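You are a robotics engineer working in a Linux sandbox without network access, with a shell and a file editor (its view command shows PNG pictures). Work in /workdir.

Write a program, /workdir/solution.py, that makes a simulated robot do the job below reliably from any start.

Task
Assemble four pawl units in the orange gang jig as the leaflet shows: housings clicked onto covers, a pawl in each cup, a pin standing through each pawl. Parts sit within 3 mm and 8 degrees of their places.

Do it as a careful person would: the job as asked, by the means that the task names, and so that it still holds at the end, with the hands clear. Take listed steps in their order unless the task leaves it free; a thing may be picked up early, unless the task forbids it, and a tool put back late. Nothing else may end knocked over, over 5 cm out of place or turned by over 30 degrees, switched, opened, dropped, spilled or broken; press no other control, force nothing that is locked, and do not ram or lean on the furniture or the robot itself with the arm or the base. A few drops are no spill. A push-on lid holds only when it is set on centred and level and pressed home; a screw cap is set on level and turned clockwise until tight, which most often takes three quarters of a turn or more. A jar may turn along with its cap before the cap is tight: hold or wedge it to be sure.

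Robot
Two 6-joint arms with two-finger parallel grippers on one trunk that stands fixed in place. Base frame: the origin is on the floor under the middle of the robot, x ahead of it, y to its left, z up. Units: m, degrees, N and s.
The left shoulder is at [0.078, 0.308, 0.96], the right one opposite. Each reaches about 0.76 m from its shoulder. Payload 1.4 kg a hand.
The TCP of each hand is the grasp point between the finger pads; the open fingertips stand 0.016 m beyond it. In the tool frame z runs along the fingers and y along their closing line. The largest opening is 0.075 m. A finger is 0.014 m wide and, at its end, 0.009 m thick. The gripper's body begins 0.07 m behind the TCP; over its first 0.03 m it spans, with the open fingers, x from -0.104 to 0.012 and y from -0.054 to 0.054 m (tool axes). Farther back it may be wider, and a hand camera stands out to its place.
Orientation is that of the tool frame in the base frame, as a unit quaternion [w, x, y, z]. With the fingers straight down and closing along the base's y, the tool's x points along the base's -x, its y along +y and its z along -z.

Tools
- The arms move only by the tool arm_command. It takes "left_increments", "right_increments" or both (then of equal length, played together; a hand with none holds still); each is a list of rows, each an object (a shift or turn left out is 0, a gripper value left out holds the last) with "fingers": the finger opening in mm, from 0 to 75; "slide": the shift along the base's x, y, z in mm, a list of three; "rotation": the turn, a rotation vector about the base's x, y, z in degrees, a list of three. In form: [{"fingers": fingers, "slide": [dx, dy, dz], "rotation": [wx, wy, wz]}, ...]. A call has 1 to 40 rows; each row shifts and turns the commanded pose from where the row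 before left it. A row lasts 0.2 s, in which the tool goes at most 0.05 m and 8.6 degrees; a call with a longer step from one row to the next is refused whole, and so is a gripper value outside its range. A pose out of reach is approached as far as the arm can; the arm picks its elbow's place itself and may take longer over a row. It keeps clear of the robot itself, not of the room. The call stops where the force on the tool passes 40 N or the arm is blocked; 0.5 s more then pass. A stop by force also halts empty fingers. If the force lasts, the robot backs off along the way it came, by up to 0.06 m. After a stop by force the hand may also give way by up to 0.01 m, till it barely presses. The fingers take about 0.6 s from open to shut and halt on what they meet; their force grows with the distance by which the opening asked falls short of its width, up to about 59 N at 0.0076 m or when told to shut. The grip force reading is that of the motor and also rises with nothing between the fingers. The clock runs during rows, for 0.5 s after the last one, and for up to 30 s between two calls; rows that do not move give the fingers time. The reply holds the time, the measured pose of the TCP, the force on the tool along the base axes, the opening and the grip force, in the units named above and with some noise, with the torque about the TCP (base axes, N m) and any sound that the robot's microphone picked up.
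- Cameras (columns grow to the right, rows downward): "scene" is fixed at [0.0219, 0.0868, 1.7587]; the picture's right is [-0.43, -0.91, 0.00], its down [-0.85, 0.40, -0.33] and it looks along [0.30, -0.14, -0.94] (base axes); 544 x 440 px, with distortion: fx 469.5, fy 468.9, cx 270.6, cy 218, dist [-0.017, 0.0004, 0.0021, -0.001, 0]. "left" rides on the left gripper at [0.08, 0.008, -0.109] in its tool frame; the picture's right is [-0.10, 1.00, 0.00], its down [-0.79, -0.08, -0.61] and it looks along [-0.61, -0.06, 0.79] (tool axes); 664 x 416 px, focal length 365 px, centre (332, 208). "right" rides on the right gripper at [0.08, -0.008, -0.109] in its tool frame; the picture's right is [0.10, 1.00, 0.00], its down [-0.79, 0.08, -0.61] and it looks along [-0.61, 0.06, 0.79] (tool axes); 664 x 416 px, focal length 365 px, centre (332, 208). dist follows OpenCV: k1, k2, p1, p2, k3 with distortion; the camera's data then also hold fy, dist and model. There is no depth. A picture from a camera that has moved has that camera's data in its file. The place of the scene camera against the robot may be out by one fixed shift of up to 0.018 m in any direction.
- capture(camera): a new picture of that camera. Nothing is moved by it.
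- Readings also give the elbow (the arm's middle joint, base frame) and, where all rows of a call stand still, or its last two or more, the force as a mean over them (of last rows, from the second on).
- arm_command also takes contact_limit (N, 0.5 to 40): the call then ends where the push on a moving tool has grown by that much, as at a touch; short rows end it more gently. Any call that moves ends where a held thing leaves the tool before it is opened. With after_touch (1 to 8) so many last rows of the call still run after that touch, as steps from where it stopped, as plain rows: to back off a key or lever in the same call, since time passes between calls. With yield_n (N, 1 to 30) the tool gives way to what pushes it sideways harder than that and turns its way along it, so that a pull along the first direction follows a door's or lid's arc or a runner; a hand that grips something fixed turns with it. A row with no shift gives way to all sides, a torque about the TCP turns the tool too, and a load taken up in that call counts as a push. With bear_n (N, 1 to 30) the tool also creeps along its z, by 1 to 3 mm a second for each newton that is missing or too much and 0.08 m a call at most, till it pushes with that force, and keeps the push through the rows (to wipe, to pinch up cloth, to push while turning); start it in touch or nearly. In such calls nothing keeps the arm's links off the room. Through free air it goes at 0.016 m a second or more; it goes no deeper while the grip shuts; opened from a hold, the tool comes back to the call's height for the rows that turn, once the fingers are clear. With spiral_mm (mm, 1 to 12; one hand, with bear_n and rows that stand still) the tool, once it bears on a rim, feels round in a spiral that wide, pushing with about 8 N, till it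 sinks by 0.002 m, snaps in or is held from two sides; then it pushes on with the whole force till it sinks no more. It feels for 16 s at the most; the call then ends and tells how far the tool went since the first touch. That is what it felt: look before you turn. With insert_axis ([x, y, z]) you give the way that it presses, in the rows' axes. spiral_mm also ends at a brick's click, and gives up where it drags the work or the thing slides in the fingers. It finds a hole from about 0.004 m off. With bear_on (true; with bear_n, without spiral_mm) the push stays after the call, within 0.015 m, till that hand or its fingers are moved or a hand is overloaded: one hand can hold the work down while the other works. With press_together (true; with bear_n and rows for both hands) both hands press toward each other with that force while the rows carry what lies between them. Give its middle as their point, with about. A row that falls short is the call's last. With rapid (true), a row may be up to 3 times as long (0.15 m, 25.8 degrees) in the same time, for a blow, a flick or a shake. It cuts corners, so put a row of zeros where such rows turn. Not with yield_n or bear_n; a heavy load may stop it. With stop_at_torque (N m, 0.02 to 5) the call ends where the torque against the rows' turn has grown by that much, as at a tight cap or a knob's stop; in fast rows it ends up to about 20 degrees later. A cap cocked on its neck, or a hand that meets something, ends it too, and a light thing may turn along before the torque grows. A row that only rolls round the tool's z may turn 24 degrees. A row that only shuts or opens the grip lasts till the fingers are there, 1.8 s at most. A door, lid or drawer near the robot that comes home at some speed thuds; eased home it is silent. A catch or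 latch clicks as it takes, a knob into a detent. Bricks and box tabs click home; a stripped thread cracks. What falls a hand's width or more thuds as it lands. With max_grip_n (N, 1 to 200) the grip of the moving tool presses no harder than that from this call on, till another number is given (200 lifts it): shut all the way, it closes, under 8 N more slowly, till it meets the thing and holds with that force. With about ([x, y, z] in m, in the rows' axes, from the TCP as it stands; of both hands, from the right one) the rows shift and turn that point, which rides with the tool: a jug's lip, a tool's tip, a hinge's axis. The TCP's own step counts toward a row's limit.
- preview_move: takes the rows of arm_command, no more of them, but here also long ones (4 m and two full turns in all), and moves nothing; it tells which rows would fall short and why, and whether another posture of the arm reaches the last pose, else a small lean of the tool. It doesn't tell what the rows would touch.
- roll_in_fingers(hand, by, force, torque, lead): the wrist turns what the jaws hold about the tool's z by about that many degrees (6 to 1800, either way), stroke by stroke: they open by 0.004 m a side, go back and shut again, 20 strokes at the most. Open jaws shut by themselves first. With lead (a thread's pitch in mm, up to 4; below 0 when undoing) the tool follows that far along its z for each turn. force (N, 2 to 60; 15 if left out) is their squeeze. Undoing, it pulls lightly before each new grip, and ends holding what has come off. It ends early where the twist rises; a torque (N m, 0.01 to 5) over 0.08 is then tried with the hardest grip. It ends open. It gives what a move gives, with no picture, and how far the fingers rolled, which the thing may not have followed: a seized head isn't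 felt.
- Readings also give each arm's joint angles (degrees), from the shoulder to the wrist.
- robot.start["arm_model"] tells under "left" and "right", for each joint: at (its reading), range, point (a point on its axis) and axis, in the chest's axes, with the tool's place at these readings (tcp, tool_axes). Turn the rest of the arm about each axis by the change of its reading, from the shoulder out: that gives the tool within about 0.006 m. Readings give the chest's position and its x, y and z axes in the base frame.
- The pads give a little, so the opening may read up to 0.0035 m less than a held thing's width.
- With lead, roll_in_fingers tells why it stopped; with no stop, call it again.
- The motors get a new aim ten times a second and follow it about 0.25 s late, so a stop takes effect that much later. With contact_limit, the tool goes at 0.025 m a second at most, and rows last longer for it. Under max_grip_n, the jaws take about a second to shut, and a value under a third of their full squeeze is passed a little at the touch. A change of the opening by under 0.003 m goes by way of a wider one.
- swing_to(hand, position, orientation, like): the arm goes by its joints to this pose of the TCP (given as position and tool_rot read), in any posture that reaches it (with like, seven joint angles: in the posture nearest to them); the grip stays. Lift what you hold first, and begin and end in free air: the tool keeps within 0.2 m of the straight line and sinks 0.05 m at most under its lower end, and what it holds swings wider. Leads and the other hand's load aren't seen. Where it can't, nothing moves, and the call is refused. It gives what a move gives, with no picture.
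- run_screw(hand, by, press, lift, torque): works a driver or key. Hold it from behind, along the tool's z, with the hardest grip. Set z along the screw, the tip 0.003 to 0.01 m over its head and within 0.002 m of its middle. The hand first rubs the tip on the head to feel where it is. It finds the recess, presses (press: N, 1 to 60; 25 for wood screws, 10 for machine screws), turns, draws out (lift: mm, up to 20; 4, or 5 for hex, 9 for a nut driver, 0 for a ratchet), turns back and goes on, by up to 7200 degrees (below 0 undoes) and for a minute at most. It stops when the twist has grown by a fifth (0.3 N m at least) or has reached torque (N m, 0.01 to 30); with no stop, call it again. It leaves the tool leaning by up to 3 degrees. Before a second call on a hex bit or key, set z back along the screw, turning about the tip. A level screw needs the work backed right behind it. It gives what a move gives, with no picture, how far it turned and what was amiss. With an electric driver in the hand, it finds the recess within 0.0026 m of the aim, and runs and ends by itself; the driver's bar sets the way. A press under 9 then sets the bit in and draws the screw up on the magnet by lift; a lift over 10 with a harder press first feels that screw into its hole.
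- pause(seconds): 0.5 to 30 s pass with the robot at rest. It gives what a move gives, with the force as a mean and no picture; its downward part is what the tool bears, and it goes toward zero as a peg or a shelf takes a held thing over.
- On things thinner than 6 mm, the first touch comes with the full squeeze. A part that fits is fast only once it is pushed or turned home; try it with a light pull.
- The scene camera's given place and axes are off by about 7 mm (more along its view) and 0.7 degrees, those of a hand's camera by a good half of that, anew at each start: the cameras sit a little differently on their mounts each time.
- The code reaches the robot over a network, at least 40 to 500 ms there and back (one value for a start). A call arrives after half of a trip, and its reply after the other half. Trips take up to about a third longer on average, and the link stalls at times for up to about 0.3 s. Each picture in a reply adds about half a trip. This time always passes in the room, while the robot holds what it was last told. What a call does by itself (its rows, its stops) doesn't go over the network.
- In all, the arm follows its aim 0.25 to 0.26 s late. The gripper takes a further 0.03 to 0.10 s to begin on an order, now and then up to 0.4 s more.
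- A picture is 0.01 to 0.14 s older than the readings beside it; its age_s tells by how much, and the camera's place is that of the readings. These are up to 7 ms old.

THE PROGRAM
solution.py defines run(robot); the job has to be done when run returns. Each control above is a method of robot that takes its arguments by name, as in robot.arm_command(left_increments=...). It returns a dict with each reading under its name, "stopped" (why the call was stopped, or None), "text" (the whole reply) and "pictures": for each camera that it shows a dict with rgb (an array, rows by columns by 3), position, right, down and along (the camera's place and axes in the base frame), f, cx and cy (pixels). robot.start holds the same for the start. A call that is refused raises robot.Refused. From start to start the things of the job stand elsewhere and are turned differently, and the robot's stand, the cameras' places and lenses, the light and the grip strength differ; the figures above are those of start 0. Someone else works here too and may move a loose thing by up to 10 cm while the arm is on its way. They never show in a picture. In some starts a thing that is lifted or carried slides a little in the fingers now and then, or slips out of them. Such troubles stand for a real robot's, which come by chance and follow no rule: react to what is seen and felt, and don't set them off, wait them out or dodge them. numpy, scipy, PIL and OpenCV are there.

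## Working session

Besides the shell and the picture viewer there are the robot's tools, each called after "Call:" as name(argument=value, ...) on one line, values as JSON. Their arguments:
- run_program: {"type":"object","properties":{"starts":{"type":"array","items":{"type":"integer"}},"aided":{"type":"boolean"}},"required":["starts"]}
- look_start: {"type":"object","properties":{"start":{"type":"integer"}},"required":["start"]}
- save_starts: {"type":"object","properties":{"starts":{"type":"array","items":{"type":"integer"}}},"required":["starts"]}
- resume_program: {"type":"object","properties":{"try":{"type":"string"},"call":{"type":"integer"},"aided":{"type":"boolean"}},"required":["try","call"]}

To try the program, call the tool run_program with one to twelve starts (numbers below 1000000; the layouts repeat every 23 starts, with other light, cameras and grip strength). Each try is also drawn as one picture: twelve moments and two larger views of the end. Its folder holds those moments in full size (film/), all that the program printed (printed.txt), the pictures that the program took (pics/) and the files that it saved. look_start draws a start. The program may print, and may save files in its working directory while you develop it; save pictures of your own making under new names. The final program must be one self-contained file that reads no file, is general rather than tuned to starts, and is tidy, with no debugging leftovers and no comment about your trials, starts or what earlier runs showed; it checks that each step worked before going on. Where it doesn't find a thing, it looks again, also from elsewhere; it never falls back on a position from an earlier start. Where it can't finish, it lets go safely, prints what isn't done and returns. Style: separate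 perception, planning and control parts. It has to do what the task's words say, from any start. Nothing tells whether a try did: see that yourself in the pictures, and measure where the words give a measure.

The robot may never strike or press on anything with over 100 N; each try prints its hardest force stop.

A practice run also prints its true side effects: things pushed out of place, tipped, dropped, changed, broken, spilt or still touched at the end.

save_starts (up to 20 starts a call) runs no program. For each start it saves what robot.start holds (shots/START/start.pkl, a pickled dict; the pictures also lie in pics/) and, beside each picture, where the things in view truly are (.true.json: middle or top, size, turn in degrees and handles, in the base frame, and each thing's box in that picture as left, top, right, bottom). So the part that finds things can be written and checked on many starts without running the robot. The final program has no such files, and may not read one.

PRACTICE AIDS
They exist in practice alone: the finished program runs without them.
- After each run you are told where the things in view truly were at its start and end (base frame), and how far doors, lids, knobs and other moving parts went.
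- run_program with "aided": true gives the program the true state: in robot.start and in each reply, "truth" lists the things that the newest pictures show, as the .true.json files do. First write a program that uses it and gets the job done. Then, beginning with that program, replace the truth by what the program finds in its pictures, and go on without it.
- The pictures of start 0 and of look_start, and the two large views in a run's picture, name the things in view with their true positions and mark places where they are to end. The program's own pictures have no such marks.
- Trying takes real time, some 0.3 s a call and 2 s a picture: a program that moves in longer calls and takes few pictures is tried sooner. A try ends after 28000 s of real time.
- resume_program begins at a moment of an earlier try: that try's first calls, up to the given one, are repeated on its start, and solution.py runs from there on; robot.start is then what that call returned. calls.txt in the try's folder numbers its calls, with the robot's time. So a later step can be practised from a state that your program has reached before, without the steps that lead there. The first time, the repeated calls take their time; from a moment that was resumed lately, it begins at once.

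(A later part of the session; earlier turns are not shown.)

View /workdir/tmp/m.png

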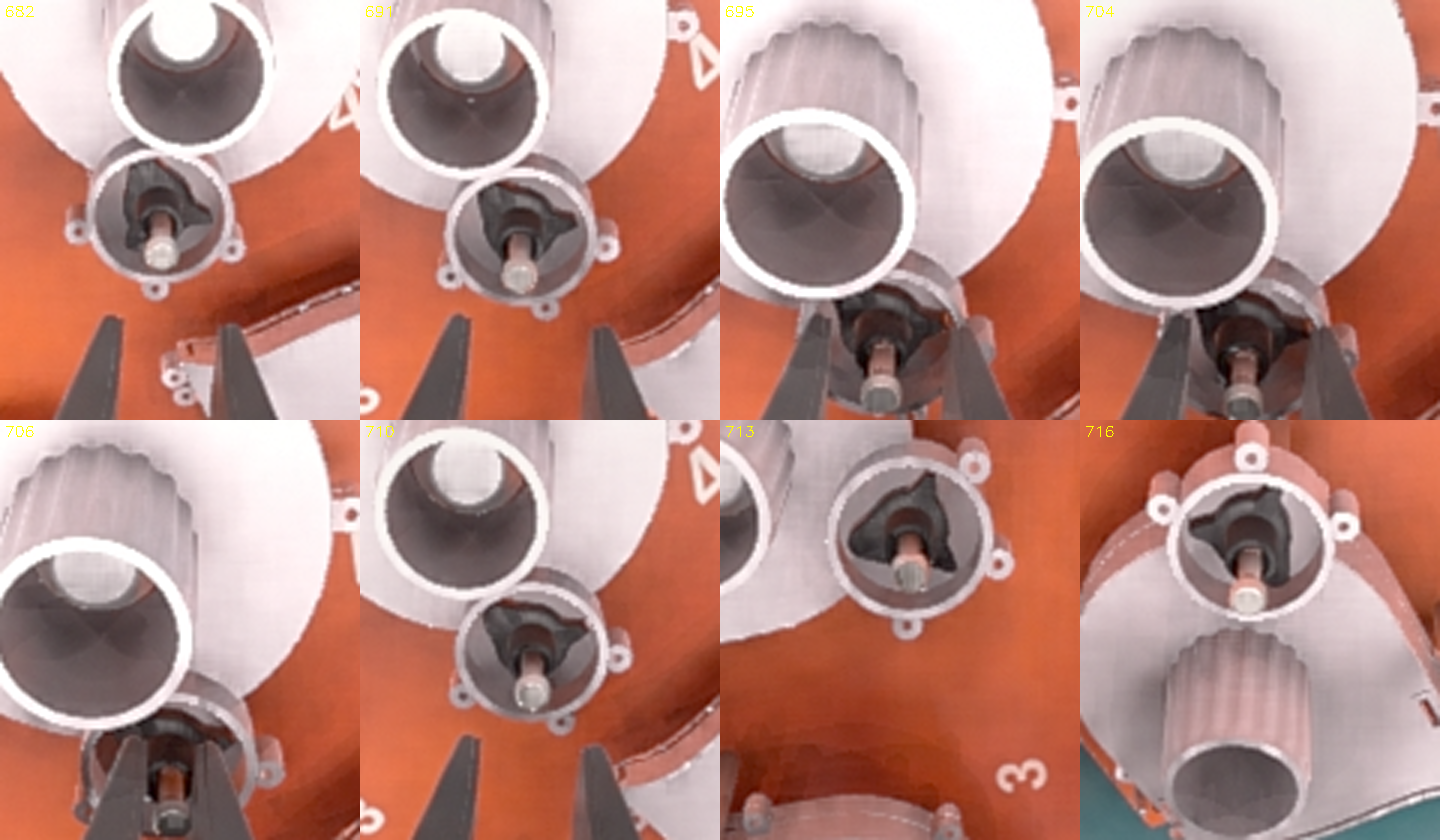

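```bash
cd /workdir && cat src/d_track.py
```

```text
# ============================================================================
# Perception
# ============================================================================

# Weights of red, green and blue; the least of their sums falls off toward the outside of each kind of edge.
CUES = {"white": [(0.1, 0.45, 0.45)], "orange": [(1, 0, 0)], "blue": [(0, 0, 1)], "dark": [(-0.2, -0.4, -0.4)],
        "grey": [(0.5, 0, -1), (-1, 0, 0.5)], "on orange": [(-1, 0, 0)], "any": [(0.33, 0.33, 0.33)],
        "neutral": [(1, 0, -1), (-1, 0, 1)], "pale": [(1, 0, 0), (0, 0, 1)],
        "finger": [(1, -0.7, -0.7), (-0.6, 0, 0.2)]}


class Values:
    """Estimated numbers."""

    def __init__(self, values):
        self.values = np.array(values, float)
        self.size = self.values.size

    def nudge(self, change):
        self.values = self.values + change.reshape(self.values.shape)


class Placed:
    """Something with an estimated pose."""

    size = 6

    def __init__(self, frame):
        self.pose = frame

    def nudge(self, change):
        self.pose = self.pose @ from_twist(change)


class Body(Placed):
    """A thing of known shape. While a hand carries it, its pose is given in that camera's axes.

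    A `loose` one may be moved by others, a `buried` one is out of sight, and `misses` counts the
    latest pictures in a row that should have shown it and did not.
    """

    buried, misses = False, 0

    def __init__(self, kind, frame, carrier=None):
        super().__init__(frame)
        self.kind, self.shape, self.carrier, self.loose = kind, shape_of(kind), carrier, kind in PARTS

    @property
    def small(self):
        return self.shape.radius < 20

    @property
    def least_share(self):
        """How much of its outline a picture must bear out to show it; a pin's shank is often too faint."""
        return 0.4 if self.loose and self.kind != "pin" else 0.24

    @property
    def middle(self):
        return apply(self.pose, self.shape.middle)


class Belief:
    """One joint Gaussian over the errors of all that is estimated."""

    def __init__(self):
        self.nodes, self.cov = [], np.zeros((0, 0))

    def span(self, *nodes):
        starts = dict(zip(self.nodes, np.cumsum([0] + [node.size for node in self.nodes])))
        return np.concatenate([starts[node] + np.arange(node.size) for node in nodes])

    def of(self, *nodes):
        span = self.span(*nodes)
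        return self.cov[np.ix_(span, span)]

    def tie(self, node, noise, parents=()):
        """Makes a node's error the sum of noise and of its parents' errors, each through a matrix."""
        if node not in self.nodes:
            self.nodes.append(node)
            self.cov = np.pad(self.cov, (0, node.size))
        rows, own = np.zeros((node.size, len(self.cov))), self.span(node)
        for parent, matrix in parents:
            rows[:, self.span(parent)] += matrix
        cross = rows @ self.cov
        self.cov[own], self.cov[:, own] = cross, cross.T
        self.cov[np.ix_(own, own)] = cross @ rows.T + noise

    def loosen(self, node, noise):
        self.tie(node, noise, [(node, np.eye(node.size))])

    def fade(self, node, kept, deviations):
        """Forgets all but a share of what is known of each of a node's values."""
        node.values = node.values * kept.reshape(node.values.shape)
        self.tie(node, np.diag(np.square(deviations) * (1 - kept ** 2)), [(node, np.diag(kept))])

    def drop(self, node):
        own = self.span(node)
        self.cov = np.delete(np.delete(self.cov, own, 0), own, 1)
        self.nodes.remove(node)

    def update(self, nodes, information, pull):
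        """Takes in a measurement of some nodes, given in information form."""
        span = self.span(*nodes)
        gain = self.cov[:, span] @ np.linalg.inv(np.eye(len(span)) + information @ self.of(*nodes))
        self.cov = self.cov - gain @ information @ self.cov[span]
        self.cov = (self.cov + self.cov.T) / 2
        nudge_all(self.nodes, gain @ pull)

    def measure(self, nodes, rows, residuals, deviations):
        weighted = np.transpose(rows) / np.square(deviations)
        self.update(nodes, weighted @ rows, weighted @ residuals)


def nudge_all(nodes, change):
    for node, part in zip(nodes, np.split(change, np.cumsum([node.size for node in nodes]))):
        node.nudge(part)


def camera_pose(picture):
    return pose(1000 * np.asarray(picture["position"], float),
                orthogonal(np.c_[picture["right"], picture["down"], picture["along"]]))


def tool_pose(reply, side):
    return pose(1000 * np.asarray(reply[side + "_position"], float),
                Rotation.from_quat(np.roll(reply[side + "_tool_rot"], -1)).as_matrix())


def joint_angles(reply, side):
    return np.delete(reply[side + "_joint angles"], 2) * DEG


class Rig:
    """Where a hand and its camera truly are, given what the motors read.

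    Each link is off its motor by an offset, a sag under load, a share of the gear's play and a
    remainder that wanders as the arm moves. Every picture refines these, and also the `bloom`:
    by how many pixels this camera shows each kind of edge too far out and, last, by how many
    millimetres the fingers are wider open than they read.
    """

    PLAY = 0.145 * DEG
    WANDER = np.array([0.08, 0.1, 0.1, 0.15, 0.15, 0.15]) * DEG

    def __init__(self, belief, start, side):
        self.belief, self.side, self.chain = belief, side, Chain(start, side)
        self.outward = np.sign(self.chain.points[0, 1])
        self.mount = inv(tool_pose(start, side)) @ camera_pose(start["pictures"][side])
        self.hand = Body("hand", inv(self.mount), side)
        self.errors = Values([np.zeros(6), np.zeros(6), (1, 0, 0, 0, 0.7, 0.7), np.zeros(6)])
        self.table, self.bloom = Values([740.0]), Values(np.zeros(len(CUES) + 1))
        self.angles, self.play = joint_angles(start, side), np.zeros(6)
        self.joints = self.chain.fitted(tool_pose(start, side), self.angles)
        self.held, self.grasp, self.sureness = None, None, 0.0
        deviations = np.r_[np.full(6, 2 * DEG), np.full(6, 0.3 * DEG), np.full(6, 0.3), self.WANDER]
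        belief.tie(self.errors, np.diag(deviations ** 2))
        belief.tie(self.table, np.diag([12.0 ** 2]))
        belief.tie(self.bloom, 0.35 ** 2 * np.eye(self.bloom.size))
        lever = adjoint(self.mount)
        belief.tie(self.hand, lever @ spread(4.5, 0.4) @ lever.T)
        self.open_to(1000 * start[side + "_width"])

    def open_to(self, width):
        self.width, self.hand.shape = width, shape_of("hand").opened(width)

    def read(self, reply):
        self.angles = joint_angles(reply, self.side)
        self.follow(tool_pose(reply, self.side))
        self.open_to(1000 * reply[self.side + "_width"])

    def follow(self, read_tool):
        joints = self.chain.fitted(read_tool, self.angles)
        travel = np.abs(joints - self.joints) / DEG
        self.joints, self.play = joints, self.play_at(joints)
        self.unsettle(np.exp(-travel / 3 - np.linalg.norm(travel) / 40))

    def unsettle(self, kept):
        """Forgets all but a share of what is known of the wandering remainder."""
        self.belief.fade(self.errors, np.r_[np.ones(18), np.broadcast_to(kept, 6)], np.tile(self.WANDER, 4))

    def play_at(self, joints):
        return np.clip(self.play - (joints - self.joints), -self.PLAY, self.PLAY)

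    def causes(self, joints):
        return np.array([np.ones(6), self.chain.loads(joints), self.play_at(joints), np.ones(6)])

    def links(self, joints):
        return joints + (self.errors.values * self.causes(joints)).sum(0)

    def tool(self, joints=None):
        return raised(self.chain.forward(self.links(self.joints if joints is None else joints)),
                      -self.table.values[0])

    def camera(self):
        return self.tool() @ inv(self.hand.pose)

    def camera_parents(self):
        """How the camera's pose hangs on what is estimated."""
        links = self.links(self.joints)
        points, axes = self.chain.screws(links)
        to_camera = adjoint(self.hand.pose @ inv(self.chain.forward(links)))
        by_link = to_camera @ np.c_[np.cross(points, axes), axes].T
        return [(self.errors, np.hstack([by_link * cause for cause in self.causes(self.joints)])),
                (self.table, -to_camera[:, 2:3]), (self.hand, -adjoint(self.hand.pose))]

    def rough_postures(self, tools):
        """What the motors would read with the hand at many poses, to within a degree."""
        return self.chain.inverse(raised(tools, self.table.values[0])) + self.joints - self.links(self.joints)

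    def rough_tools(self, postures):
        return raised(self.chain.forward(postures - self.joints + self.links(self.joints)), -self.table.values[0])

    def within_limits(self, tools):
        """Poses near the given ones that keep the joints off their limits; not a number beyond the arm's length."""
        low, high = self.chain.limits
        return self.rough_tools(np.clip(self.rough_postures(tools), low + 2.5 * DEG, high - 2.5 * DEG))

    def posture(self, tool):
        """What the motors will read once the hand has gone from here to this pose."""
        links, joints = self.chain.posture(raised(tool, self.table.values[0])), self.joints
        for _ in range(12):
            joints = joints + links - self.links(joints)
        return joints


def sample(image, pixels):
    pixels = np.asarray(pixels, np.float32)
    return cv2.remap(image, pixels[..., 0], pixels[..., 1], cv2.INTER_LINEAR, borderMode=cv2.BORDER_REPLICATE)


def ramp(values, low, high):
    return np.clip((values - low) / (high - low), 0, 1)


def surroundings(image):
    """An image with its small dark spots filled in."""
    return cv2.morphologyEx(image, cv2.MORPH_CLOSE, np.ones((55, 55), np.uint8))


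class View(Placed):
    """One picture of a hand's camera, with that camera's estimated pose."""

    def __init__(self, picture, rig):
        super().__init__(rig.camera())
        self.rig, self.rgb = rig, np.asarray(picture["rgb"], np.float32)
        self.focal = float(picture["f"])
        self.centre = np.array([picture["cx"], picture["cy"]], float) - 0.5
        self.limit = np.array([self.rgb.shape[1] - 1, 0.76 * self.rgb.shape[0]])
        self.clear = np.ones(self.rgb.shape[:2], bool)
        self.images, self.scores = {}, {}

    def pixels(self, points):
        """Projects points that are given in the camera's axes."""
        return points[..., :2] / np.maximum(points[..., 2:], 1) * self.focal + self.centre

    def project(self, points):
        return self.pixels(apply(inv(self.pose), points))

    def inside(self, pixels, margin=0):
        """Whether pixels lie in the part of the picture that the palm leaves free."""
        return np.all((pixels >= margin) & (pixels <= self.limit - margin), axis=-1)

    def shows(self, pixels):
        column, row = np.moveaxis(np.clip(pixels, 0, self.limit).astype(int), -1, 0)
        return self.inside(pixels, 2) & self.clear[row, column]

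    def to_camera(self, body):
        return body.pose if body.carrier else inv(self.pose) @ body.pose

    def mask_out(self, bodies):
        """Notes which pixels the hand and its load cover."""
        covered = np.zeros(self.rgb.shape[:2], np.uint8)
        for body in bodies:
            for corners in body.shape.lumps():
                outline = np.clip(self.pixels(apply(body.pose, corners)), -3000, 3000)
                cv2.fillConvexPoly(covered, cv2.convexHull(np.round(outline).astype(np.int32)), 1)
        self.clear = cv2.dilate(covered, np.ones((9, 9), np.uint8)) == 0

    def cue(self, name, blur=0):
        """A grey picture in which the named material is brighter than what lies around it."""
        if (name, blur) not in self.images:
            self.images[name, blur] = cv2.GaussianBlur(self.cue(name), (0, 0), blur) if blur \
                else np.min([self.rgb @ weights for weights in np.float32(CUES[name])], axis=0)
        return self.images[name, blur]

    def material(self, name):
        """A picture that steps up by about one where the named material begins."""
        if (name, "material") not in self.images:
            colours = cv2.GaussianBlur(self.rgb, (0, 0), 0.7) + 4
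            red, green, blue = np.moveaxis(colours, -1, 0)
            if name == "orange":
                image = ramp(red / green, 1.25, 1.5) * ramp(red, 35, 60)
            elif name == "white":
                image = np.log(np.maximum(colours.min(-1), 50))
            elif name == "blue":
                table = (green > 1.2 * red) & (blue > 0.95 * green) & (blue < 1.4 * green) & (green > 40)
                cast = np.median((blue / green)[table]) if table.any() else 1.15
                image = ramp(blue / green / cast, 1.08, 1.22) * ramp(blue, 45, 70)
            else:
                tint = np.clip(np.maximum(blue - 0.75 * red, red - 1.2 * blue), 0, 120)
                teal = np.log(green / red)
                teal -= np.median(teal[~self.clear])
                table = surroundings(teal)
                image = np.maximum(ramp(tint / (surroundings(tint) + 1), 0.36, 0.22),
                                   ramp(table, 0.08, 0.14) * ramp(teal / np.maximum(table, 0.1), 0.45, 0.25))
                image *= ramp(red / blue, 1.9, 1.6) * ramp(blue, 150, 115)
            self.images[name, "material"] = image.astype(np.float32)
        return self.images[name, "material"]


def first_met(view, points, bodies, beyond=False):
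    """The number of the first body on the sight line to each point (in the camera's axes), or past it; else -1."""
    rays, met = unit(points), np.full(len(points), -1)
    far = np.linalg.norm(points, axis=1) + 500 * beyond
    for number, body in enumerate(bodies):
        frame = view.to_camera(body)
        middle, back = apply(frame, body.shape.middle), inv(frame)
        near = np.nonzero(middle @ middle - (rays @ middle) ** 2 < body.shape.radius ** 2)[0]
        if len(near):
            distances = body.shape.meets(back[:3, 3], rays[near] @ back[:3, :3].T, far[near])
            met[near[distances < far[near]]], far[near] = number, distances
    return met


class Edges:
    """The edge samples of one body that a view shows, about one to three pixels."""

    def __init__(self, view, body, others):
        self.view, self.body = view, body
        shape, frame = body.shape, view.to_camera(body)
        back = frame[:3, :3].T
        points, first, second = apply(frame, shape.points), shape.first @ back, shape.second @ back
        facing_first, facing_second = (first * points).sum(1) < 0, (second * points).sum(1) < 0
        across = np.cross(unit(points), shape.tangents @ back)
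        extent = np.linalg.norm(across, axis=1) * shape.length * view.focal / np.maximum(points[:, 2], 1)
        usable = np.where(shape.rim, facing_second, facing_first != facing_second)
        usable &= (points[:, 2] > 15) & view.inside(view.pixels(points), 4)
        index = np.nonzero(usable)[0]
        index = index[np.diff(np.r_[0, np.cumsum(extent[index])] // (1.5 if body.small else 3)) > 0]
        points, rim, across = points[index], shape.rim[index, None], unit(across[index])
        flank = np.where(rim, shape.first[index] * (1, 1, 0) @ back, first[index] + second[index])
        across *= np.sign((across * flank).sum(1))[:, None]
        lift = 1.3 * shape.voxel
        outer = points + lift * np.where(rim, unit(flank) / 2 + second[index], across)
        keep = first_met(view, outer - lift / 2 * unit(points), [body]) < 0
        keep[keep] = first_met(view, outer[keep] - 1.5 * unit(points[keep]), others) < 0
        if shape.shade:
            beside, outline = points + np.maximum(1.5 * lift, 0.004 * points[:, 2:]) * across, keep & ~rim[:, 0]
            unlike = np.array([other.shape.shade != shape.shade for other in (body, *others)] + [True])
            keep[outline] = unlike[first_met(view, beside[outline], (body, *others), beyond=True)]
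        if keep.any() and not body.carrier:
            keep[keep] = view.shows(view.pixels(points[keep]))
        self.index, self.across = index[keep], across[keep] @ back.T
        self.extent = np.maximum(extent[self.index], 1.5 if body.small else 3)
        self.cues = shape.cues[self.index]
        self.project()

    def project(self):
        """Projects the samples anew; `rows` gives their shift in pixels per twist of the body and bloom."""
        view, shape, frame = self.view, self.body.shape, self.view.to_camera(self.body)
        rotation = frame[:3, :3]
        local = shape.points[self.index]
        points = apply(frame, local)
        self.pixels, self.depth = view.pixels(points), points[:, 2]
        along = view.pixels(points + 0.1 * shape.tangents[self.index] @ rotation.T) - self.pixels
        outward = view.pixels(points + 0.1 * self.across @ rotation.T) - self.pixels
        normals = unit(along[:, ::-1] * (1, -1))
        self.normals = normals * np.where((normals * outward).sum(1) < 0, -1, 1)[:, None]
        scaled = self.normals * view.focal / points[:, 2:]
        by_point = np.c_[scaled, -(scaled * points[:, :2]).sum(1) / self.depth] @ rotation
        self.rows = np.c_[by_point, np.cross(local, by_point), self.cues[:, None] == np.array(list(CUES)),
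                          (self.cues == "finger") * np.sign(local[:, 1]) * by_point[:, 1] / 2]
        self.pixels += (self.rows[:, 6:] @ view.rig.bloom.values)[:, None] * self.normals

    def greys(self, pixels, blur=0):
        """Each sample's cue at a row of pixels."""
        greys = np.zeros(pixels.shape[:2], np.float32)
        for cue in set(self.cues):
            greys[self.cues == cue] = sample(self.view.cue(cue, blur), pixels[self.cues == cue])
        return greys

    def slide(self, deviation):
        """Offsets along the normals after the one shift of the whole outline that suits the picture best."""
        steps = np.linspace(-3, 3, 2 * int(min(2 * deviation, 16)) + 1) * deviation
        shifts = grid(steps, steps)
        gain = np.median(self.depth) / self.depth
        blur = 1 if deviation < 10 else 2
        pixels = self.pixels[:, None] + gain[:, None, None] * shifts
        inner, outer = (self.greys(pixels + k * blur * self.normals[:, None], blur) for k in (-1.5, 1.5))
        step = np.clip(8 * (inner - outer) / (np.abs(inner) + np.abs(outer) + 50), -1, 1)
        step[self.cues == "any"] = np.abs(step[self.cues == "any"]) / 2
        merit = self.extent @ step / self.extent.sum() - 0.012 * (shifts ** 2).sum(1) / deviation ** 2
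        return gain * (self.normals @ shifts[merit.argmax()]), np.full(len(gain), ramp(merit.max(), 0.1, 0.5))

    def search(self, reach):
        """Offset in pixels along the normal, and strength, of the likeliest edge at each sample."""
        reach = np.broadcast_to(reach, len(self.index))[:, None]
        half = int(2 * reach.max()) + 6
        offsets = np.arange(-half, half + 1) * 0.5
        line = self.pixels[:, None] + offsets[:, None] * self.normals[:, None]
        sideways = (self.normals[:, ::-1] * (1, -1) * np.minimum(self.extent / 3, 1.5)[:, None])[:, None]
        profile = sum(self.greys(line + k * sideways) for k in (-1, 0, 1)) / 3
        slope = -2 * ndimage.gaussian_filter1d(profile, 1.2, axis=1, order=1)
        slope[self.cues == "any"] = np.abs(slope[self.cues == "any"])
        contrast = slope / (np.abs(ndimage.gaussian_filter1d(profile, 3, axis=1)) + 25)
        peak = (slope >= np.roll(slope, 1, 1)) & (slope > np.roll(slope, -1, 1)) & (np.abs(offsets) <= reach)
        merit = (peak & self.view.inside(line, 1)) * np.sqrt(np.clip(contrast, 0, 0.4)) \
            * np.exp(-(offsets / reach) ** 2)
        rows, best = np.arange(len(line)), np.clip(merit.argmax(1), 1, 2 * half - 1)
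        before, at, after = (slope[rows, best + k] for k in (-1, 0, 1))
        fine = np.clip((before - after) / np.minimum(before - 2 * at + after, -1e-6) / 2, -1, 1)
        return offsets[best] + fine / 2, ramp(contrast[rows, best], 0.025, 0.095) * (merit[rows, best] > 0)

    def agreement(self):
        """The length of edge, in pixels, that the picture bears out, and the length that it should."""
        offsets, strength = self.search(2.0)
        return np.array([np.minimum(1, 2 * strength) * np.exp(-(offsets / 1.2) ** 2) @ self.extent,
                         self.extent.sum()])


class Fit:
    """Trial poses for views and bodies, under which the bodies' edges lie on the pictures'.

    `shares` tells for each body how much of its visible edge was found, `lengths` how long that edge is.
    """

    REACHES = (9, 7, 5, 3.5, 2.5, 2, 2)

    def __init__(self, scene, views, bodies, first_guess=()):
        self.belief = scene.belief
        self.nodes = [*views, *bodies, *dict.fromkeys(view.rig.bloom for view in views)]
        self.prior = self.belief.of(*self.nodes)
        self.state = np.r_[first_guess, np.zeros(len(self.prior) - len(first_guess))]
        self.information, self.pull = np.zeros_like(self.prior), np.zeros(len(self.prior))
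        saved, edges = [dict(vars(node)) for node in self.nodes], []
        nudge_all(self.nodes, self.state)
        for step, reach in enumerate(self.REACHES):
            if step in (0, 3):
                edges = [Edges(view, body, scene.others(view, body)) for view in views for body in bodies]
                edges = [edge for edge in edges if len(edge.index) >= 6]
            self._solve([self._measure(edge, reach, slide=step == 0) for edge in edges], reach)
            self._restore(saved)
            nudge_all(self.nodes, self.state)
            for edge in edges:
                edge.project()
        totals = {body: sum((e.agreement() for e in edges if e.body is body), np.zeros(2)) for body in bodies}
        self.lengths = {body: length for body, (_, length) in totals.items()}
        self.shares = {body: found / max(length, 1) for body, (found, length) in totals.items()}
        self.poses = {body: body.pose for body in bodies}
        self._restore(saved)

    def _restore(self, saved):
        for node, fields in zip(self.nodes, saved):
            vars(node).update(fields)

    def _measure(self, edges, reach, slide):
        starts = dict(zip(self.nodes, np.cumsum([0] + [node.size for node in self.nodes])))
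        bloom = edges.view.rig.bloom
        link = np.zeros((6 + bloom.size, len(self.state)))
        link[:6, starts[edges.body] + np.arange(6)] = np.eye(6)
        link[6:, starts[bloom] + np.arange(bloom.size)] = np.eye(bloom.size)
        if not edges.body.carrier:
            link[:6, starts[edges.view] + np.arange(6)] = -adjoint(inv(edges.view.to_camera(edges.body)))
        deviations = np.sqrt(np.abs((edges.rows @ (link @ self.prior @ link.T) * edges.rows).sum(1)))
        typical = np.percentile(deviations, 70)
        offsets, strength = edges.slide(min(typical, 20)) if slide and typical > 2 \
            else edges.search(np.clip(3 * deviations, 2.5, max(reach, 2.5)))
        weights = strength * edges.extent / 3 / max(1.0, edges.extent.sum() / 600) ** 0.5
        pixel = np.median(edges.depth) / edges.view.focal
        slop = np.diag(np.r_[[pixel] * 3, [pixel / edges.body.shape.radius] * 3, np.ones(bloom.size)] ** 2) / 16
        return link, edges.rows, offsets + edges.rows @ link @ self.state, weights, slop, slide and typical > 2

    def _solve(self, measurements, reach):
        """Robust least squares; `slop` keeps any one outline from counting as exact."""
        for scale in reach * np.array([0.6, 0.4, 0.3, 0.25]):
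            self.information, self.pull = np.zeros_like(self.prior), np.zeros(len(self.prior))
            for link, rows, offsets, weights, slop, slid in measurements:
                misfit = (offsets - rows @ link @ self.state) / scale * (not slid)
                weighted = rows.T * (weights / (1 + misfit ** 2) ** 2 / max(0.5, reach / 4) ** 2)
                soft = link.T @ np.linalg.inv(np.eye(len(link)) + weighted @ rows @ slop * (100 if slid else 1))
                self.information += soft @ weighted @ rows @ link
                self.pull += soft @ weighted @ offsets
            self.state = self.prior @ np.linalg.solve(np.eye(len(self.state)) + self.information @ self.prior,
                                                      self.pull)

    def commit(self):
        self.belief.update(self.nodes, self.information, self.pull)
```

```bash
cd /workdir && cat src/e_scene.py src/f_small.py; cat tmp/ld.py dev/wrap.py
```

```text
class Scene:
    """All that is known of the table and of the two hands."""

    def __init__(self, start):
        self.belief, self.bodies, self.views = Belief(), [], []
        self.rigs = {side: Rig(self.belief, start, side) for side in SIDES}

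    def all(self, *kinds):
        return [body for body in self.bodies if body.kind in kinds]

    def one(self, kind):
        return next(iter(self.all(kind)), None)

    def standing(self):
        return [body for body in self.bodies if not body.carrier]

    def others(self, view, body):
        """The bodies that may hide this one in a view, or show behind it."""
        carried = (view.rig.hand, view.rig.held) if body.carrier else ()
        return [other for other in (*carried, *self.standing()) if other not in (body, None) and other.kind != "leaflet"]

    def put(self, body, frame, noise, parents=()):
        """Gives a body a new pose, whose error hangs on those of the parents."""
        body.pose = frame
        self.belief.tie(body, noise, parents)
        if body not in self.bodies:
            self.bodies.append(body)

    def put_on(self, body, support, relative, noise):
        self.put(body, support.pose @ relative, noise, [(support, adjoint(inv(relative)))])

    def put_seen(self, body, frame, view, noise):
        """Enters a body at the height of `frame` on the sight line from a view."""
        to_world = np.kron(np.eye(2), frame[:3, :3])
        ray = frame[:3, 3] - view.pose[:3, 3]
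        level = np.diag([1.0, 1, 1, 0, 0, 1])
        level[:3, 2] -= ray / ray[2]
        self.put(body, frame, to_world.T @ noise @ to_world,
                 [(view, to_world.T @ level @ to_world @ adjoint(inv(frame) @ view.pose))])

    def forget(self, body):
        self.bodies.remove(body)
        self.belief.drop(body)

    def bench(self):
        """The near right and far left corner of the bench; a cautious guess while the rack is unknown."""
        rack = self.one("rack")
        return np.add(BENCH, rack.pose[:2, 3]) if rack else np.array([(300, -450), (900, 450)])

    def grab(self, rig, body, grasp):
        """Moves a body into the hand, whose pads have centred it and squared it up."""
        frame, pinch = inv(rig.camera()) @ body.pose @ grasp.pose @ inv(grasp.settled), grasp.pinch
        parents = [(node, -adjoint(inv(frame)) @ matrix) for node, matrix in rig.camera_parents()]
        self.put(body, frame, np.zeros((6, 6)), [(body, np.eye(6)), *parents])
        body.carrier, rig.held, rig.grasp, rig.sureness = rig.side, body, grasp, 1.0
        self.stir(rig, (0.3, 2, 0.2), (2, 1.5, 2.5))
        self.belief.loosen(body, spread(0, (0, 0, 4 * (body.kind == "pawl"))))
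        in_hand = inv(rig.hand.pose) @ body.pose
        closing = in_hand[1, :3]
        square = np.array([AHEAD, LEFT] if abs(closing[2]) > 0.7 else [UP])
        rows = np.vstack([np.r_[closing, np.cross(pinch, closing)], np.c_[0 * square, np.cross(square, closing)]])
        self.belief.measure([body, rig.hand], np.c_[rows, -rows @ adjoint(inv(in_hand))],
                            -np.r_[apply(in_hand, pinch)[1], square @ closing], [0.2] + [0.8 * DEG] * len(square))

    def stir(self, rig, shift, angle):
        """Allows that the held body has moved by so much, in the tool's axes, about where it is pinched."""
        body = rig.held
        lever = adjoint(pose(rig.grasp.pinch, (inv(body.pose) @ rig.hand.pose)[:3, :3]))
        self.belief.loosen(body, lever @ spread(shift, angle) @ lever.T)

    def let_go(self, rig, shift, angle):
        """Leaves the held body where the hand has it, give or take so much."""
        body, rig.held = rig.held, None
        parents = [(node, adjoint(inv(body.pose)) @ matrix) for node, matrix in rig.camera_parents()]
        self.put(body, rig.camera() @ body.pose, spread(shift, angle), [(body, np.eye(6)), *parents])
        body.carrier = None

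    def observe(self, side, picture):
        """Takes a picture in: first the fingers or what they hold, then all that stands in view."""
        rig = self.rigs[side]
        rig.follow(camera_pose(picture) @ inv(rig.mount))
        view = View(picture, rig)
        self.belief.tie(view, spread(0.1, 0.02), rig.camera_parents())
        self.views.append(view)
        if len(self.views) > 16:
            self.belief.drop(self.views.pop(0))
        if rig.held:
            self.track_load(view)
        else:
            self.track_hand(view)
        view.mask_out([body for body in (rig.hand, rig.held) if body])
        self.track(view, [body for body in self.standing() if worth_tracking(view, body)])
        return view

    def track(self, view, bodies):
        """Fits bodies to a view, leaving out those that the picture doesn't bear out."""
        while bodies:
            fit = Fit(self, [view], bodies)
            view.scores.update({body: (fit.shares[body], fit.lengths[body]) for body in bodies})
            kept = [body for body in bodies if fit.shares[body] > body.least_share]
            if not any(fit.lengths[body] for body in bodies if body not in kept):
                fit.commit()
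                break
            bodies = kept
        for body, (share, length) in view.scores.items():
            if length > (50 if body.small else 130):
                body.misses = body.misses + 1 if share < body.least_share else 0

    def track_hand(self, view):
        """Fits the fingers; while their place is open to doubt, from several starting points."""
        rig, hand = view.rig, view.rig.hand
        self.belief.fade(rig.bloom, np.r_[np.ones(len(CUES)), 0], 0.6)
        doubt = np.sqrt(np.diag(self.belief.of(hand))[:2])
        shifts = grid((-1, 0, 1), (-1, 0, 1)) * doubt if doubt.min() > 1 else np.zeros((1, 2))
        fit = max((Fit(self, [view], [hand], np.r_[np.zeros(6), shift]) for shift in shifts),
                  key=lambda fit: fit.shares[hand])
        view.scores[hand] = fit.shares[hand], fit.lengths[hand]
        if fit.shares[hand] > 0.62:
            fit.commit()

    def track_load(self, view):
        """Fits what the hand holds; where that fits badly, tries whether it has slid or turned in the fingers.

        Only a pin's tip shows how it has swung, so that is tried whenever the tip should show.
        """
        rig, body = view.rig, view.rig.held
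        start, cov, pinch = body.pose, self.belief.cov.copy(), pose(rig.grasp.pinch)
        closing = (inv(start) @ rig.hand.pose)[:3, 1]

        def tried(shift, spin=0, swing=0):
            body.pose, self.belief.cov = start, cov.copy()
            self.stir(rig, (shift, shift / 8, shift), (shift, 4 * shift, shift))
            body.pose = start @ pinch @ pose(rotation=rot(swing * DEG * closing) @ turn(UP, spin * DEG)) @ inv(pinch)
            self.belief.loosen(body, spread(0, (0, 0, 5 * shift * (body.kind == "pawl"))))
            fit = Fit(self, [view], [body])
            return fit.shares[body] - shift / 20 - abs(swing) / 300, fit, body.pose, self.belief.cov

        lowest = body.shape.points[Edges(view, body, self.others(view, body)).index, 2].min(initial=np.inf)
        trials = [tried(0)]
        if body.kind == "pin":
            trials += [tried(0.8, 0, swing) for swing in range(-18, 19, 6) if lowest < 3]
        else:
            if trials[0][0] < 0.9 * rig.sureness:
                trials.append(tried(0.7))
            if max(trial[0] for trial in trials) < max(0.75 * rig.sureness, 0.45):
                spins = range(-45, 46, 15) if body.kind == "pawl" else [0]
                trials += [tried(1.5, spin, swing) for spin, swing in grid(spins, (-16, 0, 16))]
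        length = trials[0][1].lengths[body]
        _, fit, frame, best_cov = max(trials, key=lambda trial: (trial[0] - 0.3) * min(trial[1].lengths[body], length))
        view.scores[body] = fit.shares[body], fit.lengths[body]
        body.pose, self.belief.cov = start, cov
        if fit.shares[body] > 0.45:
            body.pose, self.belief.cov = frame, best_cov
            fit.commit()
            rig.sureness = (rig.sureness + fit.shares[body]) / 2

    def adopt(self, views, guesses, least_share, least_length):
        """Enters the best of some guesses (kind, pose, noise) at one new body, if the views bear it out."""
        def tried(kind, frame, noise):
            body = Body(kind, frame)
            self.put_seen(body, frame, views[-1], noise)
            return body, Fit(self, views, [body])

        merits = []
        for guess in guesses:
            body, fit = tried(*guess)
            good = fit.shares[body] > least_share and fit.lengths[body] > least_length
            merits.append(good * fit.shares[body] * fit.lengths[body] ** 0.25)
            self.forget(body)
        if max(merits, default=0) == 0:
            return None
        body, fit = tried(*guesses[np.argmax(merits)])
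        fit.commit()
        views[-1].scores[body] = fit.shares[body], fit.lengths[body]
        return body


def worth_tracking(view, body):
    middle = apply(inv(view.pose), body.middle)
    reach = 260 if body.small else 520
    return body.kind != "leaflet" and not body.buried and 20 < middle[2] and np.linalg.norm(middle) < reach + body.shape.radius \
        and view.inside(view.pixels(middle), -body.shape.radius * view.focal / middle[2])


def outline_field(views, material, height, cell):
    """The directions in which a material begins, on a level plane, and the plane's points."""
    xs, ys = np.arange(130, 860, cell), np.arange(-680, 680, cell)
    points = np.stack([*np.meshgrid(xs, ys, indexing="ij"), np.full((len(xs), len(ys)), height)], -1)
    total, count = 0, 0
    for view in views:
        pixels = view.project(points)
        seen = view.shows(pixels) & (np.linalg.norm(points - view.pose[:3, 3], axis=-1) < 640)
        level = sample(view.material(material), pixels)
        slope = np.stack([ndimage.gaussian_filter(level, 1.2, order=order) for order in ((1, 0), (0, 1))], -1)
        total = total + slope / (np.linalg.norm(slope, axis=-1, keepdims=True) + 0.04) * seen[..., None]
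        count = count + seen
    return (total / np.maximum(count, 1)[..., None]).astype(np.float32), points


def find_outlines(views, kind, material, height, cell, yaws, least):
    """Yields places where the pictures show a shape's outline, best first, each as its likeliest poses."""
    field, points = outline_field(views, material, height, cell)
    shape = shape_of(kind)
    rim = shape.rim & (shape.cues == material) & (np.abs(shape.points[:, 2] - height) < 7)
    half = int(np.linalg.norm(shape.points[rim, :2], axis=1).max() / cell) + 2
    padded, scores = np.pad(field, ((half, half), (half, half), (0, 0))), []
    for rotation in turn(UP, yaws * DEG):
        stencil = np.zeros((2 * half + 1, 2 * half + 1, 2), np.float32)
        cells = np.round(shape.points[rim] @ rotation[:2].T / cell).astype(int) + half
        np.add.at(stencil, tuple(cells.T), -shape.first[rim] @ rotation[:2].T * shape.length[rim, None])
        scores.append(cv2.matchTemplate(padded, stencil, cv2.TM_CCORR) / shape.length[rim].sum())
    scores = np.array(scores)
    for _ in range(6):
        if scores.max() < least:
            return
        place = np.unravel_index(scores.argmax(), scores.shape)[1:]
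        near = np.linalg.norm(points - points[place], axis=-1) < 45
        local, frames = scores[:, near], []
        for _ in range(2):
            k, cell_index = np.unravel_index(local.argmax(), local.shape)
            frames.append(flat_pose(*points[near][cell_index, :2], 0, yaws[k]))
            local[np.abs((yaws - yaws[k] + 180) % 360 - 180) < 25] = -1
        scores[:, near] = -1
        yield frames


def is_taken(scene, point, margin):
    """Whether a point on the table lies near the middle of a known shell, or under a fixture."""
    return any(np.linalg.norm((body.middle - point)[:2]) < 45 for body in scene.all("cover", "housing")
               if not body.carrier) or \
        any(body.shape.distance(apply(inv(body.pose), point)) < margin
            for body in scene.all("jig", "strip", "rack", "leaflet"))


def discover(scene, view):
    """Looks in one view for the fixtures, covers and housings that are still unknown."""
    def on_table(shift, angle):
        return spread((shift, shift, 0.2), (0.15, 0.15, angle))

    if not scene.one("jig"):
        for frames in find_outlines([view], "jig", "orange", PLATE, 6, np.arange(-45, 45, 5), 0.4):
            guesses = [("jig", frames[0] @ flat_pose(0, 0, 0, yaw), on_table(6, 3)) for yaw in (0, 90, 180, 270)]
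            if scene.adopt([view], guesses, 0.6, 900):
                break
    if not (scene.one("strip") and scene.one("rack")):
        for frames in find_outlines([view], "strip", "blue", 7, 3, np.arange(-90, 90, 4), 0.55):
            if not is_taken(scene, frames[0][:3, 3], 30):
                scene.adopt([view], [(kind, frames[0], on_table(4, 3)) for kind in ("strip", "rack")
                                     if not scene.one(kind)], 0.6, 200)
    if len(scene.all("cover", "housing")) < 2 * len(STATIONS):
        for like, height, least in (("cover", 17, 0.55), ("housing", 9, 0.3)):
            for frames in find_outlines([view], like, "white", height, 2.5, np.arange(-180, 180, 10), least):
                if not is_taken(scene, frames[0][:3, 3], 15):
                    scene.adopt([view], [(kind, frame, on_table(4, 6))
                                         for kind in ("cover", "housing") for frame in frames], 0.65, 130)


def discover_leaflet(scene, views):
    for frames in find_outlines(views, "leaflet", "white", 1, 5, np.arange(-30, 31, 3), 0.35):
        if frames[0][0, 3] > 450:
            scene.put(Body("leaflet", frames[0]), frames[0], spread(5, 2))
            return


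def dark_spots(scene, views, centre, reach):
    """Points around `centre` that look dark in every view that shows them, likeliest first."""
    points = np.stack(np.meshgrid(*(centre[k] + np.arange(-reach, reach, 2.0) for k in (0, 1)),
                                  centre[2] + np.arange(-6, 11, 4), indexing="ij"), -1)
    points = points.reshape(len(points), -1, 3)
    votes, count = 0, 0
    for view in views:
        pixels = view.project(points)
        seen = view.shows(pixels)
        votes = votes + seen * np.log(sample(cv2.GaussianBlur(view.material("grey"), (0, 0), 5), pixels) + 0.05)
        count = count + seen
    darkness = np.exp(votes / np.maximum(count, 1)) * (count >= 2)
    points, darkness = points[darkness > 0.45], darkness[darkness > 0.45]
    for body in scene.standing():
        local = apply(inv(body.pose), points)
        if body.kind in ("strip", "rack"):
            darkness[np.hypot(local[:, 0] - BOLT[0], np.abs(local[:, 1]) - BOLT[1]) < 5] = 0
        else:
            distances = body.shape.distance(local)
            darkness *= (distances > (5 if body.kind == "pawl" else 1)) * np.where(distances < 12, 0.6, 1)
    while darkness.any():
        spot = points[darkness.argmax()]
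        darkness[np.linalg.norm(points - spot, axis=1) < 9] = 0
        yield spot


def tangent_planes(view, spot):
    """Outward normals of the planes through the camera that touch the dark blob at a spot."""
    centre, radius = view.project(spot), 14 * view.focal / apply(inv(view.pose), spot)[2]
    rows, columns = np.indices(view.clear.shape)
    near = np.hypot(columns - centre[0], rows - centre[1]) < radius
    labels = ndimage.label(near & view.clear & (view.material("grey") > 0.5))[0]
    label = view.shows(centre) and labels[int(centre[1]), int(centre[0])]
    if not label:
        return np.zeros((0, 3))
    blob, directions = np.argwhere(labels == label)[:, ::-1], circle(0, 0, 1)
    touches = blob[(blob @ directions.T).argmax(0)] + 0.5 * directions
    normals = np.c_[directions, -((touches - view.centre) * directions).sum(1) / view.focal]
    return unit(normals[view.shows(touches + 2 * directions)]) @ view.pose[:3, :3].T


@functools.cache
def all_rotations():
    heights = np.linspace(1, -1, 330)
    leans = turn(UP, 2.39996 * np.arange(330)) @ turn(LEFT, np.arccos(heights))
    return (leans[:, None] @ turn(UP, np.arange(0, 360, 10) * DEG)).reshape(-1, 3, 3)


def pawl_poses(views, spot, count=7):
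    """The distinct poses of a pawl whose silhouettes best fill the dark blobs at a spot."""
    planes = [tangent_planes(view, spot) for view in views]
    if sum(len(normals) > 10 for normals in planes) < 2:
        return []
    normals = np.vstack(planes)
    levels = np.concatenate([own @ (view.pose[:3, 3] - spot) for own, view in zip(planes, views)])
    rotations, corners = all_rotations(), shape_of("pawl").corners
    corners = corners[ConvexHull(corners).vertices]
    gaps = levels - functools.reduce(np.maximum, (rotations @ corner @ normals.T for corner in corners))
    rows, weights = np.c_[normals, np.ones(len(normals))], np.ones_like(gaps)
    for _ in range(3):
        normal_matrix = (weights @ (rows[:, :, None] * rows[:, None]).reshape(-1, 16)).reshape(-1, 4, 4)
        shifts = np.linalg.solve(normal_matrix + np.diag([0.01, 0.01, 0.01, 5]), ((weights * gaps) @ rows)[..., None])
        weights = 1 / (1 + (gaps - shifts[..., 0] @ rows.T) ** 2 / 0.5)
    merit, frames = weights.mean(1), []
    while len(frames) < count and merit.max() > 0.55:
        best = merit.argmax()
        frames.append(pose(spot + shifts[best, :3, 0], rotations[best]))
        merit[(rotations * rotations[best]).sum((1, 2)) > 1 + 2 * np.cos(30 * DEG)] = 0
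    return frames


def discover_pawls(scene, views, centre, reach):
    """Enters the unknown pawls that some close views show around a point."""
    if len(views) < 2:
        return []
    found = []
    for spot in itertools.islice(dark_spots(scene, views, centre, reach), 14):
        if len(scene.all("pawl")) >= len(STATIONS) or any(np.linalg.norm(p.middle - spot) < 11 for p in found):
            continue
        rough = scene.adopt(views, [("pawl", frame, spread(1, 7)) for frame in pawl_poses(views, spot)], 0.45, 100)
        if rough:
            scene.forget(rough)
            pawl = scene.adopt(views, [("pawl", rough.pose @ flat_pose(0, 0, 0, spin), spread(0.8, 7))
                                       for spin in (0, 120, 240)], 0.7, 100)
            if pawl and any(np.linalg.norm(p.middle - pawl.middle) < 6 for p in scene.all("pawl") if p is not pawl):
                scene.forget(pawl)
            elif pawl:
                settle_flat(scene, pawl)
                found.append(pawl)
    return found


def discover_pins(scene, views):
    """Enters the unknown pins that some close views show standing in the rack."""
    for frame in scene.one("rack").pose @ pose(grid([0], SLOTS, [RACK_FLOOR])):
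        if views and all(apart(pin.pose, frame)[0] > 10 for pin in scene.all("pin")):
            scene.adopt(views, [("pin", frame, spread(0.4, (1.5, 1.5, 0)))], 0.3, 40)


def dropped_poses(kind, frame, seat):
    """Groups of guesses, likelier first, at how a part has come to rest that was let go at `frame` over its seat."""
    relative = inv(seat) @ frame
    x, y, yaw = *relative[:2, 3], yaw_of(relative)
    leans = [turn(UP, way * DEG) @ turn(LEFT, lean * DEG) @ turn(UP, (yaw - way) * DEG)
             for way, lean in grid(range(0, 360, 30), (16, 33))]
    if kind == "pawl":
        corners = shape_of(kind).corners
        groups = [[flat_pose(x / 2, y / 2, 0, yaw + spin) for spin in (0, -14, 14)],
                  [flat_pose(0, 0, 0, yaw + spin) for spin in range(0, 360, 20)]
                  + [pose(-2 * lean[:, 2] * (1, 1, 0) - (corners @ lean[2]).min() * UP, lean) for lean in leans]]
    elif kind == "pin":
        floor = SEATS["pawl"] - SEATS["pin"]
        groups = [[np.eye(4), flat_pose(x, y, floor)], [pose(floor * UP - 6 * lean[:, 2] * (1, 1, 0), lean) for lean in leans]]
    else:
        groups = [[relative, np.eye(4)], [flat_pose(x, y, z, yaw + spin) for z, spin in grid((0, 6, 12, 20), (-12, 0, 12))]]
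    return [seat @ np.array(group) for group in groups]


def settle_flat(scene, body):
    """Takes a body that looks nearly level to be level, and one that is nearly on the table to be on it."""
    if tilt_of(body.pose) < 9:
        up = body.pose[2, :3]
        scene.belief.measure([body], np.eye(6)[3:5], np.cross(UP, up)[:2], np.full(2, DEG))
        if abs(body.pose[2, 3]) < 2:
            scene.belief.measure([body], np.r_[up, 0, 0, 0][None], -body.pose[2:3, 3], [0.15])
exec(open('/workdir/dev/lib.py').read())
import os; os.chdir('/workdir/tmp')
exec(open('/workdir/dev/wrap.py').read())
SAVE=False
def grow(sc):
    for r in sc.rigs.values():
        if r.bloom.size<len(CUES):
            old=r.bloom.values; sc.belief.drop(r.bloom); r.bloom=Values(np.r_[old,np.zeros(len(CUES)-len(old))]); sc.belief.tie(r.bloom,0.3**2*np.eye(len(CUES)))

# ---- development wrapper ----
import pickle,time,os,traceback,copyreg
np.set_printoptions(precision=2,suppress=True,linewidth=200)
_log=open('log.txt','w')
_N={'calls':0,'pics':0,'t':0.0,'truth':None,'robot':None}
def log(*a): print(f"[{_N['calls']} {_N['t']:.0f}s]",*a,file=_log,flush=True)
class Spy:
    def __init__(s,r): _N['robot']=r; s.start=r.start; s.Refused=r.Refused
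    def __getstate__(s): return {}
    def __setstate__(s,d):
        r=_N['robot']
        if r: s.start=r.start; s.Refused=r.Refused
    def __getattr__(s,k):
        if k.startswith('__'): raise AttributeError(k)
        f=getattr(_N['robot'],k)
        def g(**kw):
            r=f(**kw); _N['calls']+=1; _N['t']=r.get('time',_N['t']); _N.setdefault('last',{}).update(r)
            if r.get('truth'): _N['truth']=r['truth']
            if k!='capture':
                t=r['text']
                if r['stopped'] or any(w in t.lower() for w in('click','thud','short','sound','heard','crack')) or 'bear_n' in kw: log('TEXT',r['stopped'],'|',' / '.join(l for l in t.split('\n') if not l.startswith(('left_','right_','chest','time'))))
            return r
        return g
_obs=Scene.observe
def _observe(s,side,pic):
    t=time.process_time(); rig=s.rigs[side]; pre=rig.camera(); v=_obs(s,side,pic); _N['pics']+=1; n=_N['calls']
    log('look',side,f'{time.process_time()-t:.1f}s','shift',np.round(apart(pre,v.pose),2),' '.join(f'{b.kind[:3]}{x[0]:.2f}/{x[1]:.0f}' for b,x in v.scores.items() if x[1]))
    if SAVE:
        os.makedirs('ov',exist_ok=True); cv2.imwrite(f'ov/{n:04d}.jpg',overlay(s,v)[:660],[1,88])
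    return v
Scene.observe=_observe
_mv=Arm.move
def _move(s,tool,*a,**k):
    p0=s.rig.tool()[:3,3]; r=_mv(s,tool,*a,**k); T=s.rig.tool()
    log('move',s.side[0],tool[:3,3].round(1),'by',round(float(np.linalg.norm(p0-tool[:3,3])),1),'err',(T-tool)[:3,3],'rot',rotvec(T@inv(tool))/DEG,'F',r[s.side+'_wrist_force'],'w',round(s.rig.width,1))
    return r
Arm.move=_move
View.__getstate__=lambda s:{**vars(s),'images':{},'rgb':s.rgb.astype(np.uint8)}
View.__setstate__=lambda s,d:vars(s).update({**d,'rgb':d['rgb'].astype(np.float32)})
Body.__getstate__=lambda s:{k:v for k,v in vars(s).items() if k!='shape'}
def _bs(s,d): vars(s).update(d); s.shape=shape_of(d['kind'])
Body.__setstate__=_bs
class _P(pickle.Pickler):
    def persistent_id(s,o):
        if isinstance(o,type) and globals().get(o.__name__) is o and o.__module__==Scene.__module__: return o.__name__
    def reducer_override(s,o):
        if type(o).__module__==Scene.__module__ and not isinstance(o,(type,tuple,BaseException)) and not callable(o):
            return copyreg._reconstructor,(type(o),object,None),o.__getstate__()
        return NotImplemented
class _U(pickle.Unpickler):
    def persistent_load(s,n): return globals()[n]
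def dump(o,name):
    with open(name,'wb') as f: _P(f).dump(o)
def load(name):
    o=_U(open(name,'rb')).load(); sc=getattr(o,'scene',None)
    if sc:
        for r in sc.rigs.values(): r.open_to(r.width)
    return o
def show(sc):
    for b in sc.bodies: log(' ',b.kind,b.middle.round(1),'z0',round(b.pose[2,3],2),'yaw',round(np.degrees(np.arctan2(b.pose[1,0],b.pose[0,0])),1),'tilt',round(float(tilt_of(b.pose)),1),b.carrier or '')
_cmd=Arm.command; _raw=open('raw.pkl','wb')
def _command(s,rows,**o):
    aim=s.aim; r=_cmd(s,rows,**o)
    pickle.dump(dict(n=_N['calls'],t=r['time'],side=s.side,aim=aim,rows=len(rows),fing=[x['fingers'] for x in rows if 'fingers' in x],read=tool_pose(r,s.side),F=r[s.side+'_wrist_force'],T=r[s.side+'_wrist_torque'],qa=r[s.side+'_joint angles'],q=s.rig.joints,qc=s.rig.chain.posture(aim),held=s.rig.held and s.rig.held.kind,terms=s.lag.terms.copy(),tag=_N.get('tag')),_raw); _raw.flush()
    return r
Arm.command=_command
```

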